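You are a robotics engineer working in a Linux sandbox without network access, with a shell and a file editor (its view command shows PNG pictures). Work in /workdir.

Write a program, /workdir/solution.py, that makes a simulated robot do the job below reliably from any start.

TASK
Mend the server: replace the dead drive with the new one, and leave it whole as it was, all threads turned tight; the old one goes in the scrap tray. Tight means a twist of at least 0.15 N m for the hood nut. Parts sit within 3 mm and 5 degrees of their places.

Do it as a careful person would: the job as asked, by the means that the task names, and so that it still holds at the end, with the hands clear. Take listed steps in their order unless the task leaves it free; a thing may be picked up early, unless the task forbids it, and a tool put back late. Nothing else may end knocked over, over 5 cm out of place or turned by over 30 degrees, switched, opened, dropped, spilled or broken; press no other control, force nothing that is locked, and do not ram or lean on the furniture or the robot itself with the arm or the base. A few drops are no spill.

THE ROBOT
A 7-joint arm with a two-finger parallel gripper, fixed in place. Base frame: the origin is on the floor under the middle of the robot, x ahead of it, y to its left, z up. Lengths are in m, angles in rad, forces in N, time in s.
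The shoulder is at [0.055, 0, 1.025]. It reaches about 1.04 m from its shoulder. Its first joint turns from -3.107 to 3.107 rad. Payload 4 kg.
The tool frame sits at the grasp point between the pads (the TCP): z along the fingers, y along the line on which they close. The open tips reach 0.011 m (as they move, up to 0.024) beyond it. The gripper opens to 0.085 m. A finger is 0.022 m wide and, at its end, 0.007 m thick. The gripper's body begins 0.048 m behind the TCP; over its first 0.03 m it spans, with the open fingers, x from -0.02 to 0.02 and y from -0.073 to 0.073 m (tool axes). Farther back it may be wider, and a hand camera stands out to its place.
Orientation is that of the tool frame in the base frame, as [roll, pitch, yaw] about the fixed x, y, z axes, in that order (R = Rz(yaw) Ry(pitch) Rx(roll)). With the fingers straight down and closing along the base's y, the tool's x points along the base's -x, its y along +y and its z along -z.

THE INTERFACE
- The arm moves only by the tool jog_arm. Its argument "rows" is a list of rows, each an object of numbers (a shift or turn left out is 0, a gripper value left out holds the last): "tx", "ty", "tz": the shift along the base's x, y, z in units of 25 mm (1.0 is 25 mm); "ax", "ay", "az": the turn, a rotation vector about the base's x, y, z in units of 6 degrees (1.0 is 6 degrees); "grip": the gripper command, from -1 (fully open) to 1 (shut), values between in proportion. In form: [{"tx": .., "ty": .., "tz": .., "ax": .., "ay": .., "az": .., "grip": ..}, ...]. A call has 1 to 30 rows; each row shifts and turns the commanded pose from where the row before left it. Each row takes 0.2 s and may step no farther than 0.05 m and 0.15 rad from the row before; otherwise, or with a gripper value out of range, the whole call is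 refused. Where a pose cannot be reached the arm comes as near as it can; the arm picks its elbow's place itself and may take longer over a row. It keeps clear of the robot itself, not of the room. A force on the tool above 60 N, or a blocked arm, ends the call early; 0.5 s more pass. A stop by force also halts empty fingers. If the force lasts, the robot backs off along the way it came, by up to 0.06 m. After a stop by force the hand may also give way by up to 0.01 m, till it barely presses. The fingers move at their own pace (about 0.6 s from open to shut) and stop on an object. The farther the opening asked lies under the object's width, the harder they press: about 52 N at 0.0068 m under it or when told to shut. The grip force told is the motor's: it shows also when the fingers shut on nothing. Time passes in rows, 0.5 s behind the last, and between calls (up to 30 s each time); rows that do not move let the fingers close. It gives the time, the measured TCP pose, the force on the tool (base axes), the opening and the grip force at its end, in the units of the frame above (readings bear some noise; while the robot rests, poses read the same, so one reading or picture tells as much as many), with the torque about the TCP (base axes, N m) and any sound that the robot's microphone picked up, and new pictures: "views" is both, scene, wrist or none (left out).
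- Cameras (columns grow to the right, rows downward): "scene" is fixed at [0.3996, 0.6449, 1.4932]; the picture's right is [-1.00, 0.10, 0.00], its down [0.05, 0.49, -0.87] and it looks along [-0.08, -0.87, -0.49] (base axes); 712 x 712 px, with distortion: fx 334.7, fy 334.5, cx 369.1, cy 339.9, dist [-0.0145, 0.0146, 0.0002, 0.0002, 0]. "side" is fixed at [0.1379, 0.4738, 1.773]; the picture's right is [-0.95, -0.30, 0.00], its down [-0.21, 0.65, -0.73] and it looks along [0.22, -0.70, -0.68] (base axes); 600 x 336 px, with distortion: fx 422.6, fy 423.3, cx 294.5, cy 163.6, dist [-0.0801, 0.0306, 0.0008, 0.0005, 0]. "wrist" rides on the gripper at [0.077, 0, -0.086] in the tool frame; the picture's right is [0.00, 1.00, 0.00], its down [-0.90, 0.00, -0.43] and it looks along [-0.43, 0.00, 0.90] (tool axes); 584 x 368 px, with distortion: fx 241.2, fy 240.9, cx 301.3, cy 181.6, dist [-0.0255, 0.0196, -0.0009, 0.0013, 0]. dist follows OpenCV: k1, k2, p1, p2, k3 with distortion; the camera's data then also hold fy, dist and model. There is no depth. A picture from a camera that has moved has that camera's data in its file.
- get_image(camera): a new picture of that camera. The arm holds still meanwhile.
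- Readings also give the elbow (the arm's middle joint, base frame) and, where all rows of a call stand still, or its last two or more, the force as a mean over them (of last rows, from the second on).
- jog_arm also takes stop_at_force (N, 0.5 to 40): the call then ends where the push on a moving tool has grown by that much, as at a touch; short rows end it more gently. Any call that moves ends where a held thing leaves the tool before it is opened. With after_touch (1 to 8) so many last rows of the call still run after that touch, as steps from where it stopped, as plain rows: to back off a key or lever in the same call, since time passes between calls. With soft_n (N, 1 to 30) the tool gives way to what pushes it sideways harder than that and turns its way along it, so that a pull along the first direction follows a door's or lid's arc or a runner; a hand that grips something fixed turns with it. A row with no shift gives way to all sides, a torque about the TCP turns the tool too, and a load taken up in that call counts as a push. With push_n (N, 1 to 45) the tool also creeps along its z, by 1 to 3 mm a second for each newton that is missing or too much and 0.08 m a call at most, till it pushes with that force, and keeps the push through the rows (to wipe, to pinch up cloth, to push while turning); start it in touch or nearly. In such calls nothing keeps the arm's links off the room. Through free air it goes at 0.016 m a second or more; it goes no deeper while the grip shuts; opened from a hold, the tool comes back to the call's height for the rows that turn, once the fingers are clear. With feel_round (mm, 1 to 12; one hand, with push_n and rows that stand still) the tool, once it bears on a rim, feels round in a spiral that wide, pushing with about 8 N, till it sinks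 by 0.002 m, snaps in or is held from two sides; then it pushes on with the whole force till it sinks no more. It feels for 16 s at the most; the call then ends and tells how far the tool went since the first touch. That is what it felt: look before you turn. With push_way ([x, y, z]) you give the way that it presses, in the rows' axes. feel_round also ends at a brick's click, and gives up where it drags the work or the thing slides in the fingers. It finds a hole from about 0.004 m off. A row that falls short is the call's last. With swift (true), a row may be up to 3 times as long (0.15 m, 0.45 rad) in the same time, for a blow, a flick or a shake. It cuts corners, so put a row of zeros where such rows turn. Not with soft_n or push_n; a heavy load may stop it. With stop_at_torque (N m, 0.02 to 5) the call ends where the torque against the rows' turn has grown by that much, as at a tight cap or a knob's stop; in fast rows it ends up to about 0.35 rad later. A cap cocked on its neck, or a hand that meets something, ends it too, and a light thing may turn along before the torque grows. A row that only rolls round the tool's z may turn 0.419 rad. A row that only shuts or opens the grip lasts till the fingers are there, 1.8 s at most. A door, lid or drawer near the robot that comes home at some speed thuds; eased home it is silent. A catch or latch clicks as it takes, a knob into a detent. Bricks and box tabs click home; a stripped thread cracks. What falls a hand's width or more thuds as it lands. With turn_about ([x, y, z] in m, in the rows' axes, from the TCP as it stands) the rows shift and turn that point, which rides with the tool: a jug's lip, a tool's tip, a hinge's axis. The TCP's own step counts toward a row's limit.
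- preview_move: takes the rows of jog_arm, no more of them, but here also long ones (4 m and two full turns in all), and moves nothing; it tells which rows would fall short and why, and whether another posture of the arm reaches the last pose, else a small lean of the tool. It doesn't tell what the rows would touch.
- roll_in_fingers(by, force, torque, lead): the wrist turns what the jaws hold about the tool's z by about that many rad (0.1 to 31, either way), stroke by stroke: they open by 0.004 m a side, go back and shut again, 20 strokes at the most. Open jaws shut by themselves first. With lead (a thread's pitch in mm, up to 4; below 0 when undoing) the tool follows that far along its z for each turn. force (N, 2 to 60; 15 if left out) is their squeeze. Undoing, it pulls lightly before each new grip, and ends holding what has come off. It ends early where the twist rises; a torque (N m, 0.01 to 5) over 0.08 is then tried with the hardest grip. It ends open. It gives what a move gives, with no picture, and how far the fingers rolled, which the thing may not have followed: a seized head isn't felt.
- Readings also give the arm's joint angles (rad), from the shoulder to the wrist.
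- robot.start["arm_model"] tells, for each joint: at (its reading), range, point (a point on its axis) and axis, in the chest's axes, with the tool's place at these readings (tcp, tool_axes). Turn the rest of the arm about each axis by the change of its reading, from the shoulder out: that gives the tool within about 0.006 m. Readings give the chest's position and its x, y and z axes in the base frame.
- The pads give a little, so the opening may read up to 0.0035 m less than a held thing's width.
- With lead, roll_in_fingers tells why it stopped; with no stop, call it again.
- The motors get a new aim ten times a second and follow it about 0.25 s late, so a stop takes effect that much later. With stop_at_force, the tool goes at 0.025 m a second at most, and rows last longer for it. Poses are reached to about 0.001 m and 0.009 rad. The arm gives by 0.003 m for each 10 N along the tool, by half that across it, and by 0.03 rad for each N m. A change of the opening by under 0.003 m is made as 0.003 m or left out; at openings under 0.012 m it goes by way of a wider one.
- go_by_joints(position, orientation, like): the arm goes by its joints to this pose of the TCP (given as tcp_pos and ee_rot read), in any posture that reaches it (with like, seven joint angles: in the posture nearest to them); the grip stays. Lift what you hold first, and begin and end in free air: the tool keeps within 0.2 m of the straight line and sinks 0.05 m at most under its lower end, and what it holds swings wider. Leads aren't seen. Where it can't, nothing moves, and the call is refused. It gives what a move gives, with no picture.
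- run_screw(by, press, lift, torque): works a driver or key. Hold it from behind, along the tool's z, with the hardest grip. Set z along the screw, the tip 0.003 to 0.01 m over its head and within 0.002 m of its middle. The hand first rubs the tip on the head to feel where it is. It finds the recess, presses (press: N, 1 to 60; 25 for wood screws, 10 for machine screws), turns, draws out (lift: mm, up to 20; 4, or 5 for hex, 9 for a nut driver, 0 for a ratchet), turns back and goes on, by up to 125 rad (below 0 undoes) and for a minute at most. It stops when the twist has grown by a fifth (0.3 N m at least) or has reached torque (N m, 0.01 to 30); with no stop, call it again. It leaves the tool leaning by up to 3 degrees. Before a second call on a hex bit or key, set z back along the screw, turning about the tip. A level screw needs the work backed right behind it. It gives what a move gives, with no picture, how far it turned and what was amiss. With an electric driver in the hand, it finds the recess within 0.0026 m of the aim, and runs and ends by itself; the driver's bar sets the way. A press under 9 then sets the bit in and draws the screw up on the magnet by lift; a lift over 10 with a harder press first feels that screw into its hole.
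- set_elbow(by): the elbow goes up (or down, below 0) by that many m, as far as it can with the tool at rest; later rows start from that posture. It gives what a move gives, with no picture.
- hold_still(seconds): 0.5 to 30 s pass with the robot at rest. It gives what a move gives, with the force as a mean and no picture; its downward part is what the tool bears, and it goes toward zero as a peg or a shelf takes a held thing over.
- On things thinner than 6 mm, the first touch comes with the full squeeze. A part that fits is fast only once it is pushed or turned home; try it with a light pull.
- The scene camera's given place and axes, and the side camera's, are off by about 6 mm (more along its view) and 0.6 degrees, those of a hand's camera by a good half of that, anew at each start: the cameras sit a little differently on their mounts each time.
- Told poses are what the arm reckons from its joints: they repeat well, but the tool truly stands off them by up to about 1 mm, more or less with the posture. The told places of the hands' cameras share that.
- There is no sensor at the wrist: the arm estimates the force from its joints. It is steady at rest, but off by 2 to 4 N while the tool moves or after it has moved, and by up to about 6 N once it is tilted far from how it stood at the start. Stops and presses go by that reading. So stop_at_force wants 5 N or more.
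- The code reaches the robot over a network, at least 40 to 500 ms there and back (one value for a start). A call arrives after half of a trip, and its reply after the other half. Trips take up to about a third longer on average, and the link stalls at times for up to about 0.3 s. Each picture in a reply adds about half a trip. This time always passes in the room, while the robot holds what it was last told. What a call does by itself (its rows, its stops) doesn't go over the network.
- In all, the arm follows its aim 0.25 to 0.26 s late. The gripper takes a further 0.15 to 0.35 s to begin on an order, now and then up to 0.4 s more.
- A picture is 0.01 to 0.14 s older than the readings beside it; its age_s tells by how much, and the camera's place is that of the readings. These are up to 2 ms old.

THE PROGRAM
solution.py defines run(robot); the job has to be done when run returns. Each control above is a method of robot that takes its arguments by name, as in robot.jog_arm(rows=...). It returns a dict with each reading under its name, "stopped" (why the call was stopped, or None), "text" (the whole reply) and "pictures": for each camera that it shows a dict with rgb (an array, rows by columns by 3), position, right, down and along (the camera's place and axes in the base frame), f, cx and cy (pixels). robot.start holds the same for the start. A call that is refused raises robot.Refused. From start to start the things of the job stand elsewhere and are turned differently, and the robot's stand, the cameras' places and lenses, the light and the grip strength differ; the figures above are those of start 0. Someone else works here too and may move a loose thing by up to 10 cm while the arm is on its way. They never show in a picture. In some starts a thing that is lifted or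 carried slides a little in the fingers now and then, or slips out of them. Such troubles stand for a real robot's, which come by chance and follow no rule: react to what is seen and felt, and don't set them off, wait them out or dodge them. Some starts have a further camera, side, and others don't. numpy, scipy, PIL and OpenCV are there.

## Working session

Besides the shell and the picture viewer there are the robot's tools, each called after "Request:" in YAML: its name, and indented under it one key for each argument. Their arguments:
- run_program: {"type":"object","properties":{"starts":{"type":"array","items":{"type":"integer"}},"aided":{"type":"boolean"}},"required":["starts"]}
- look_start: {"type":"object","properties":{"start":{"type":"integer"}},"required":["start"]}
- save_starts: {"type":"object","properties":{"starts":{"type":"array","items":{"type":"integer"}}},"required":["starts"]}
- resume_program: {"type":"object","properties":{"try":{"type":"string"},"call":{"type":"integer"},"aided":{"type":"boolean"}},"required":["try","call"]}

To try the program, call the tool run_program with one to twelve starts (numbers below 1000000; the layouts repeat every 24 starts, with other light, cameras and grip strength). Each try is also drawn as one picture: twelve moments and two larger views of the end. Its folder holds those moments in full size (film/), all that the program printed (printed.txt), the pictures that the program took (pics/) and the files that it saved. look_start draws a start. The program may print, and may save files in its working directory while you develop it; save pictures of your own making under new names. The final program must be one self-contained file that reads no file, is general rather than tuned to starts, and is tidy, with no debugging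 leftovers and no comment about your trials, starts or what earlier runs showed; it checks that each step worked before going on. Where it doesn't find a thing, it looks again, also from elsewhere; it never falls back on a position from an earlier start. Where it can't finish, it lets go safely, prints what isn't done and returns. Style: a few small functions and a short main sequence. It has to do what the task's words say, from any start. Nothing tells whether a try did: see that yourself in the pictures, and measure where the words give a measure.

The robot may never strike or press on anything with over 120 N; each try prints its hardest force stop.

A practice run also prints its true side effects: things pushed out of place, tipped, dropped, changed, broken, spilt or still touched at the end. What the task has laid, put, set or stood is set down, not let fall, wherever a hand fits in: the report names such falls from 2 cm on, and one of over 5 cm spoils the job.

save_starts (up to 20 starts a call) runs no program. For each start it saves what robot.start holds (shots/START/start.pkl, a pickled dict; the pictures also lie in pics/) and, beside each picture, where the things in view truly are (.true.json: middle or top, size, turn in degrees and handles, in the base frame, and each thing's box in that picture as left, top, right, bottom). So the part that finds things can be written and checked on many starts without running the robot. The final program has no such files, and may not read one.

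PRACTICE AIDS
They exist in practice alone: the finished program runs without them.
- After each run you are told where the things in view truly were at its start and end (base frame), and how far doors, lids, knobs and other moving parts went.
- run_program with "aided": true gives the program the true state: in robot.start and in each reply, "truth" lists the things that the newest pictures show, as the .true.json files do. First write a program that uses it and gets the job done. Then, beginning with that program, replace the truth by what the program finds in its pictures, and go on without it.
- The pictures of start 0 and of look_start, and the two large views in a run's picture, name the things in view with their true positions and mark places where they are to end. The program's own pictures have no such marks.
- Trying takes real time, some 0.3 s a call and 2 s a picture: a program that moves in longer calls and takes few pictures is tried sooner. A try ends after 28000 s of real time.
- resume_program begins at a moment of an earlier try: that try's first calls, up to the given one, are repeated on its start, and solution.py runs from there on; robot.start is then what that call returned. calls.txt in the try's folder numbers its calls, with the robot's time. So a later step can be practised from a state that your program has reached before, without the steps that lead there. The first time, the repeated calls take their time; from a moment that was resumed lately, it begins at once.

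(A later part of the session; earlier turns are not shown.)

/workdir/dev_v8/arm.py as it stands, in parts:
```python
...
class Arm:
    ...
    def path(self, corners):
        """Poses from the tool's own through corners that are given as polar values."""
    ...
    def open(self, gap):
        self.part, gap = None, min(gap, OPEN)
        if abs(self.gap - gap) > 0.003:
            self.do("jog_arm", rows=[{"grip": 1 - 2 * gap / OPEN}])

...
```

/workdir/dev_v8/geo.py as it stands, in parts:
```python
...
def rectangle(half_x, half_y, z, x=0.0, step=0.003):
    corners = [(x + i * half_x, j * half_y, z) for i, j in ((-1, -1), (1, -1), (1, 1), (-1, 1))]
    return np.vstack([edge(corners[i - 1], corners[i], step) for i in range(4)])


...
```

```bash
cd /workdir && python3 - <<'E'
for s in range(107,119):
    rows=[l.split() for l in open(f'runs/054_start{s}/calls.txt')]
    t=[float(r[1]) for r in rows]; n=[r[3] for r in rows]
    hs=[(i+1,round(t[i]-t[i-1],1),int(t[i])) for i in range(1,len(rows)) if n[i]=='hold_still']
    rolls=[i+1 for i in range(len(rows)) if n[i]=='roll_in_fingers']
    print(s,'holds',' '.join(f'{a}:{b}' for a,b,c in hs),'| rolls',rolls,'| other',sorted({x for x in n}-{'jog_arm','get_image','preview_move','hold_still','roll_in_fingers'}))
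E
ls runs/054_start110/pics | sed -n 5,14p
```

```text
107 holds 144:1.3 214:1.3 251:1.3 291:1.3 369:1.3 439:1.4 497:1.3 567:1.3 | rolls [103, 105, 107, 109, 111, 113, 115, 142, 181, 183, 185, 212, 512, 514, 516, 518, 581, 583, 585, 587] | other []
108 holds 98:1.3 143:1.3 186:1.3 222:1.3 262:1.3 343:1.3 376:1.2 496:1.3 554:1.3 626:1.3 667:1.2 | rolls [135, 137, 139, 141, 178, 180, 182, 184, 567, 569, 571, 573, 639, 641, 643, 645] | other ['go_by_joints']
109 holds 112:1.2 154:1.3 188:1.2 228:1.2 305:1.2 377:1.3 434:1.2 502:1.3 | rolls [104, 106, 108, 110, 146, 148, 150, 152, 446, 448, 450, 452, 516, 518, 520, 522] | other []
110 holds 96:1.3 140:1.2 183:1.2 217:1.3 257:1.2 337:1.2 370:1.3 441:1.2 458:2.3 505:1.2 539:1.3 609:1.3 613:2.2 661:1.3 718:1.2 795:1.3 837:1.3 | rolls [132, 134, 136, 138, 175, 177, 179, 181, 730, 732, 734, 736, 809, 811, 813, 815] | other ['go_by_joints']
111 holds 99:1.2 145:1.3 189:1.2 223:1.2 263:1.2 343:1.2 417:1.3 474:1.2 543:1.2 585:1.2 | rolls [137, 139, 141, 143, 181, 183, 185, 187, 487, 489, 491, 493, 557, 559, 561, 563] | other ['go_by_joints']
112 holds 99:1.3 145:1.3 188:1.3 222:1.3 262:1.3 342:1.3 411:1.4 468:1.3 535:1.3 575:1.3 | rolls [137, 139, 141, 143, 180, 182, 184, 186, 481, 483, 485, 487, 547, 549, 551, 553] | other ['go_by_joints']
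113 holds 112:1.4 156:1.6 194:1.4 234:1.5 312:1.4 383:1.4 481:1.4 546:1.4 | rolls [104, 106, 108, 110, 148, 150, 152, 154, 493, 495, 497, 499, 558, 560, 562, 564] | other []
114 holds 112:1.1 155:1.0 191:1.1 231:1.0 309:1.0 383:1.0 440:1.1 507:1.1 | rolls [104, 106, 108, 110, 147, 149, 151, 153, 454, 456, 458, 460, 519, 521, 523, 525] | other []
115 holds 112:1.1 156:1.1 190:1.1 230:1.0 308:1.1 381:1.1 439:1.1 507:1.1 | rolls [104, 106, 108, 110, 148, 150, 152, 154, 454, 456, 458, 460, 519, 521, 523, 525] | other []
116 holds 110:1.1 155:1.1 192:1.1 232:1.1 310:1.1 379:1.1 436:1.0 441:2.1 483:1.1 592:1.1 622:1.0 653:1.1 | rolls [102, 104, 106, 108, 147, 149, 151, 153, 498, 500, 502, 504, 665, 667, 669, 671] | other ['go_by_joints']
117 holds 97:1.3 143:1.2 185:1.3 221:1.3 261:1.2 339:1.3 372:1.3 489:1.2 546:1.3 611:1.2 651:1.3 | rolls [135, 137, 139, 141, 177, 179, 181, 183, 558, 560, 562, 564, 623, 625, 627, 629] | other ['go_by_joints']
118 holds 97:1.2 143:1.1 185:1.1 220:1.2 260:1.1 338:1.1 411:1.1 507:1.2 573:1.1 615:1.1 | rolls [135, 137, 139, 141, 177, 179, 181, 183, 520, 522, 524, 526, 587, 589, 591, 593] | other ['go_by_joints']
000_wrist.json
000_wrist.png
004_wrist.json
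004_wrist.png
007_wrist.json
007_wrist.png
011_wrist.json
011_wrist.png
015_wrist.json
015_wrist.png
```

```bash
cd /workdir && rm -f pics/a.jpg && python3 - <<'E'
from PIL import Image, ImageDraw
import glob,os
def near(s,c,after):
    ks=sorted(int(os.path.basename(f)[:3]) for f in glob.glob(f'runs/054_start{s}/pics/*_wrist.png'))
    ks=[k for k in ks if k>c] if after>0 else [k for k in ks if k<c][::-1]
    return ks[abs(after)-1]
items=[(110,441,-1),(110,458,-1),(110,458,1),(110,458,3),
       (110,609,-1),(110,613,1),(110,613,2),(110,661,-1),
       (116,436,-1),(116,441,1),(116,483,-1),(116,592,-1),
       (107,103,-1),(107,115,1),(107,142,-1),(107,212,-1),
       (108,343,-1),(108,376,-1),(117,339,-1),(117,372,-1)]
W,H=380,240
m=Image.new('RGB',(W*4,H*5))
for i,(s,c,a) in enumerate(items):
    k=near(s,c,a)
    im=Image.open(f'runs/054_start{s}/pics/{k:03d}_wrist.png').convert('RGB').resize((W,H))
    d=ImageDraw.Draw(im); d.rectangle((0,0,62,14),fill=(0,0,0)); d.text((3,2),f'{s}:{k}',fill=(255,255,0))
    m.paste(im,((i%4)*W,(i//4)*H))
m.save('pics/a.jpg',quality=88)
E
sed -n '100,145p' runs/054_start107/calls.txt | tr '\n' ';' | cut -c1-1400
```

```text
100 144.5 s get_image;101 147.8 s jog_arm;102 148.8 s jog_arm;103 215.9 s roll_in_fingers;104 216.9 s jog_arm;105 291.5 s roll_in_fingers;106 292.5 s jog_arm;107 358.4 s roll_in_fingers;108 359.6 s jog_arm;109 362.5 s roll_in_fingers;110 363.5 s jog_arm;111 365.8 s roll_in_fingers;112 366.8 s jog_arm;113 369.0 s roll_in_fingers;114 370.1 s jog_arm;115 372.4 s roll_in_fingers;116 373.8 s jog_arm;117 374.1 s preview_move;118 380.9 s jog_arm;119 383.7 s jog_arm;120 385.5 s jog_arm;121 385.8 s get_image;122 386.2 s preview_move;123 389.2 s jog_arm;124 389.4 s get_image;125 389.9 s preview_move;126 394.5 s jog_arm;127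 394.9 s get_image;128 395.4 s preview_move;129 399.0 s jog_arm;130 399.4 s get_image;131 399.9 s preview_move;132 400.9 s jog_arm;133 401.2 s get_image;134 403.0 s jog_arm;135 403.3 s preview_move;136 405.7 s jog_arm;137 406.1 s get_image;138 407.2 s jog_arm;139 407.5 s get_image;140 410.9 s jog_arm;141 411.9 s jog_arm;142 422.3 s roll_in_fingers;143 423.3 s jog_arm;144 424.6 s hold_still;145 426.6 s jog_arm;
```

View /workdir/pics/a.jpg

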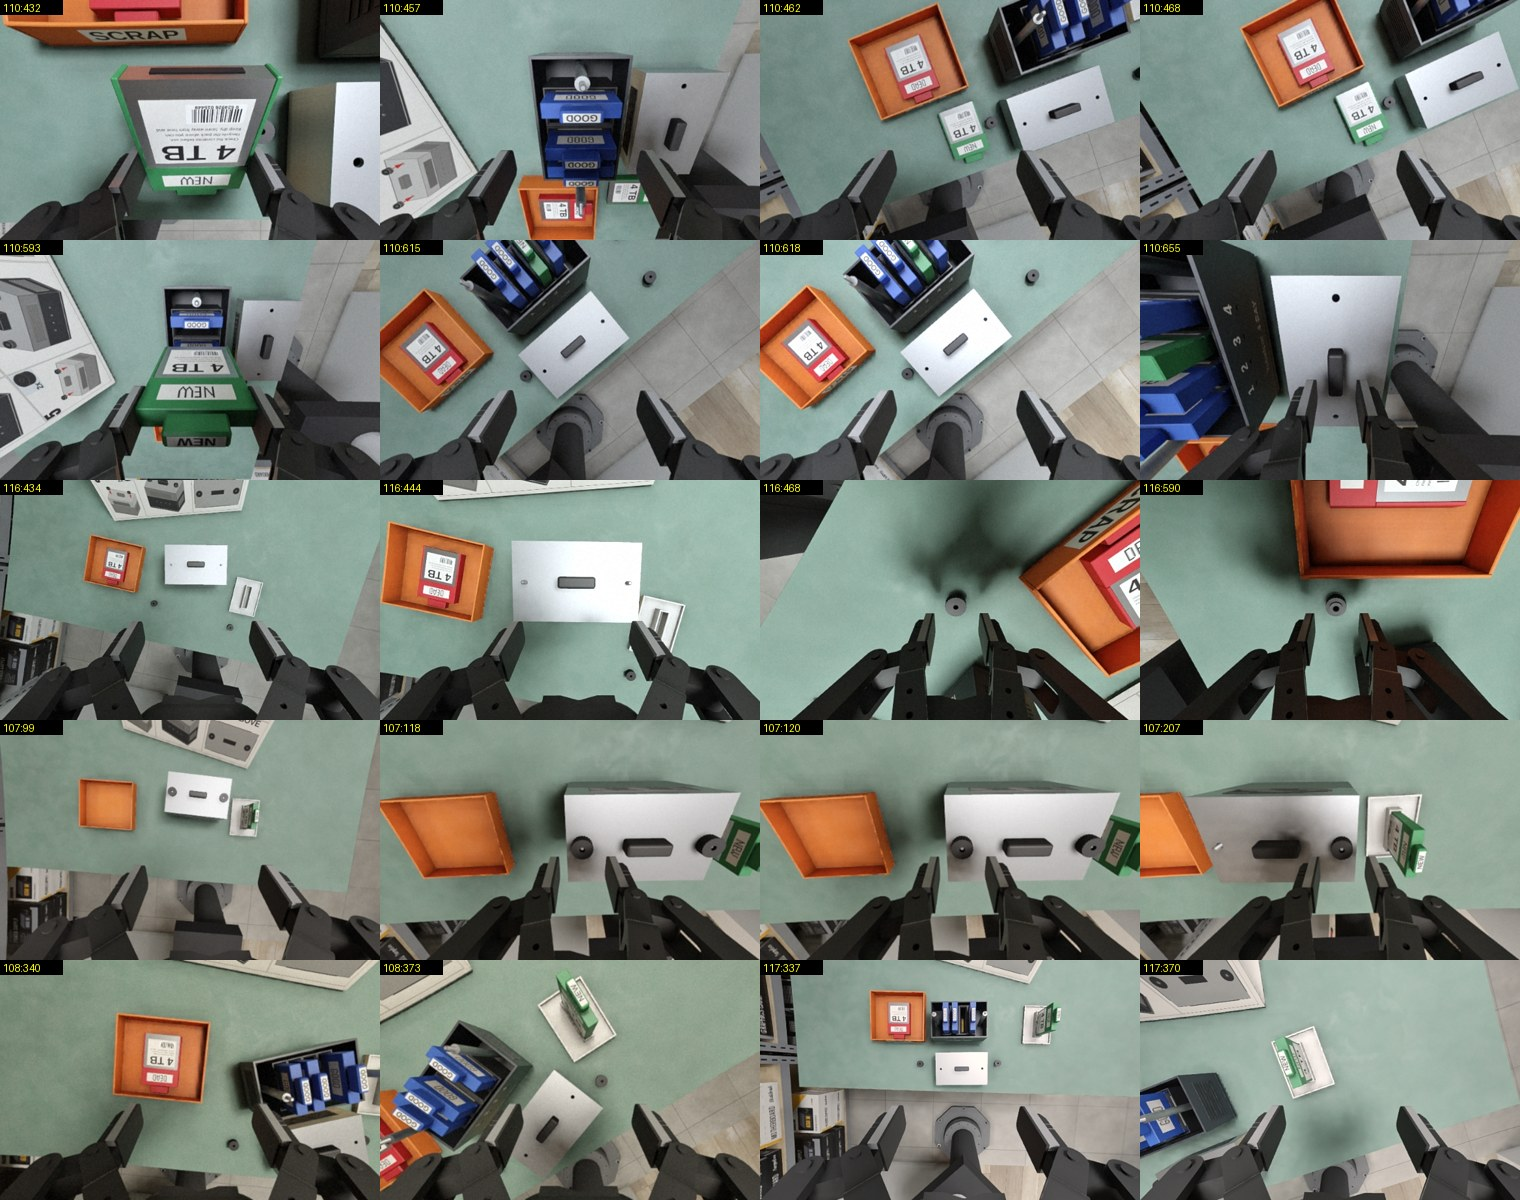

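```bash
cd /workdir && rm -f pics/a.jpg && python3 - <<'E'
from PIL import Image, ImageDraw
import glob,os
def table(s):
    ks=sorted(int(os.path.basename(f).split('_')[0]) for f in glob.glob(f'runs/054_start{s}/pics/*_wrist.png'))[1:]
    cs=[int(l.split()[0]) for l in open(f'runs/054_start{s}/calls.txt') if 'get_image' in l]
    assert len(ks)==len(cs),(len(ks),len(cs))
    return dict(zip(cs,ks))
def near(s,c,after):
    t=table(s)
    cs=[k for k in t if k>c] if after>0 else [k for k in t if k<c][::-1]
    c=cs[abs(after)-1]
    return c,t[c]
items=[(110,370,-1),(110,370,1),(110,441,-1),(110,441,1),
       (110,458,1),(110,505,-1),(110,539,-1),(110,539,1),
       (110,609,-1),(110,613,1),(110,661,-1),(110,661,1),
       (116,436,-1),(116,441,1),(116,592,-1),(116,622,-1),
       (108,343,-1),(108,376,-1),(117,339,-1),(117,372,-1)]
W,H=380,240
m=Image.new('RGB',(W*4,H*5))
for i,(s,c,a) in enumerate(items):
    c,k=near(s,c,a)
    im=Image.open(f'runs/054_start{s}/pics/{k:03d}_wrist.png').convert('RGB').resize((W,H))
    d=ImageDraw.Draw(im); d.rectangle((0,0,62,14),fill=(0,0,0)); d.text((3,2),f'{s}:{c}',fill=(255,255,0))
    m.paste(im,((i%4)*W,(i//4)*H))
m.save('pics/a.jpg',quality=88)
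E
```

```text
(no output)
```

View /workdir/pics/a.jpg

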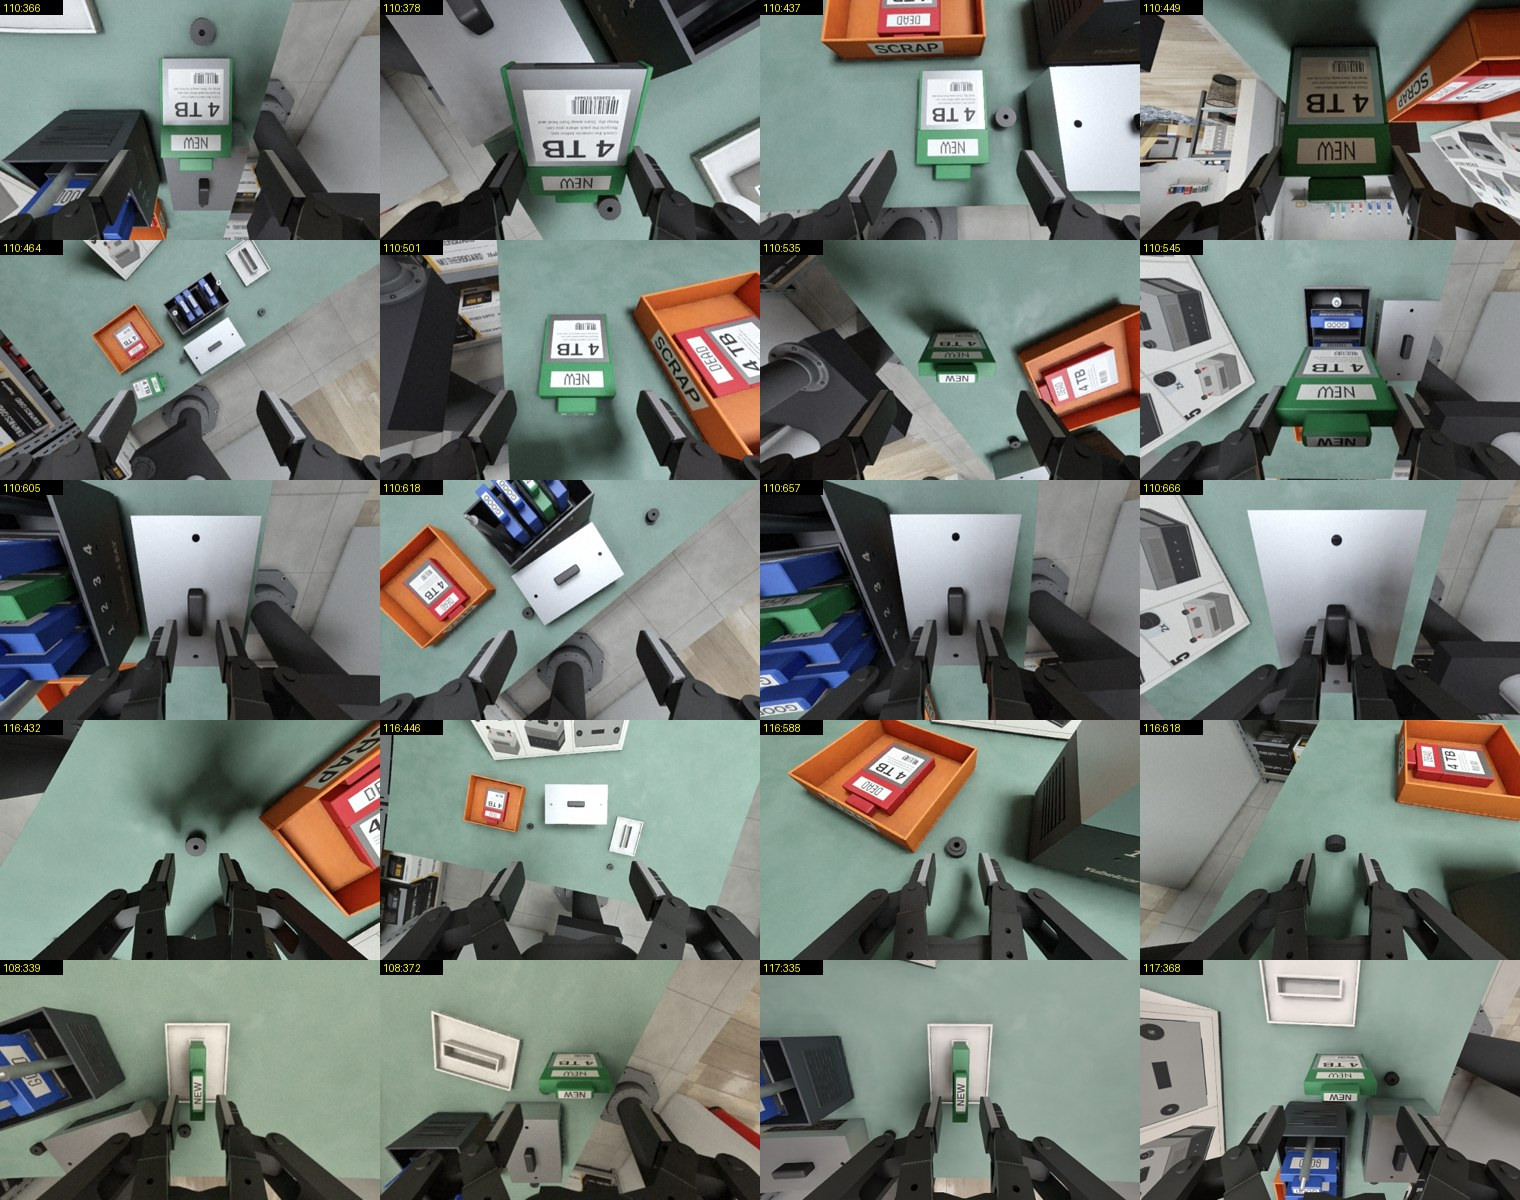

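```bash
cd /workdir && rm -f pics/a.jpg && python3 - <<'E'
from PIL import Image, ImageDraw
import glob,os
s=110
ks=sorted(int(os.path.basename(f).split('_')[0]) for f in glob.glob(f'runs/054_start{s}/pics/*_wrist.png'))[1:]
cs=[int(l.split()[0]) for l in open(f'runs/054_start{s}/calls.txt') if 'get_image' in l]
t=dict(zip(cs,ks))
sel=[c for c in cs if 330<=c<=412][:16]
W,H=380,240
m=Image.new('RGB',(W*4,H*4))
for i,c in enumerate(sel):
    im=Image.open(f'runs/054_start{s}/pics/{t[c]:03d}_wrist.png').convert('RGB').resize((W,H))
    d=ImageDraw.Draw(im); d.rectangle((0,0,62,14),fill=(0,0,0)); d.text((3,2),f'{s}:{c}',fill=(255,255,0))
    m.paste(im,((i%4)*W,(i//4)*H))
m.save('pics/a.jpg',quality=88)
E
sed -n '335,352p;368,392p;439,460p' runs/054_start110/calls.txt | sed 's/ s / /;s/preview_move/pv/;s/jog_arm/jog/;s/get_image/img/' | tr '\n' ';'
```

```text
335 977.6 jog;336 979.7 jog;337 980.9 hold_still;338 987.7 jog;339 990.5 jog;340 990.9 pv;341 994.3 jog;342 1000.5 jog;343 1000.7 img;344 1002.6 jog;345 1006.3 jog;346 1007.7 jog;347 1009.8 jog;348 1010.1 pv;349 1014.7 jog;350 1014.9 img;351 1015.4 pv;352 1016.6 jog;368 1040.8 jog;369 1042.6 jog;370 1043.9 hold_still;371 1050.6 jog;372 1053.6 jog;373 1053.9 pv;374 1060.7 jog;375 1067.1 jog;376 1073.8 jog;377 1075.4 jog;378 1075.7 img;379 1077.2 jog;380 1078.8 jog;381 1080.4 jog;382 1087.2 jog;383 1089.0 jog;384 1089.4 pv;385 1096.3 jog;386 1101.7 jog;387 1108.1 jog;388 1108.3 img;389 1110.1 jog;390 1113.5 jog;391 1114.7 jog;392 1116.2 jog;439 1185.0 jog;440 1186.9 jog;441 1188.1 hold_still;442 1194.9 jog;443 1197.9 jog;444 1198.3 pv;445 1205.3 jog;446 1212.2 jog;447 1214.2 jog;448 1220.7 jog;449 1221.0 img;450 1222.5 jog;451 1224.0 jog;452 1225.4 jog;453 1232.1 jog;454 1233.5 jog;455 1234.0 pv;456 1236.8 jog;457 1241.3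 jog;458 1243.6 hold_still;459 1247.1 jog;460 1247.4 pv;
```

View /workdir/pics/a.jpg

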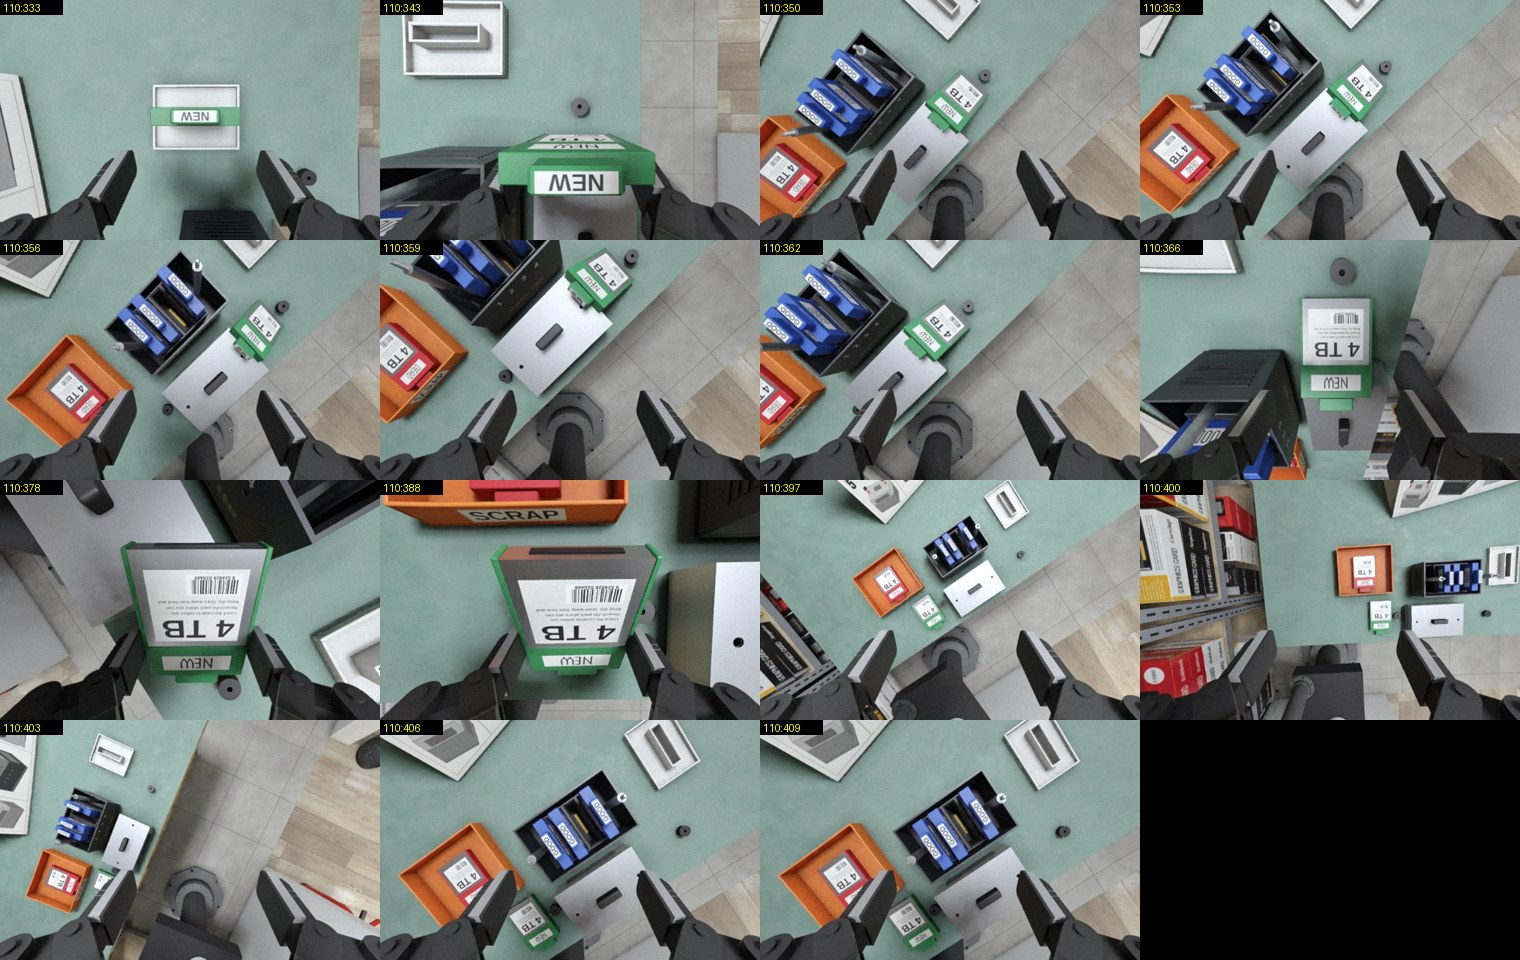

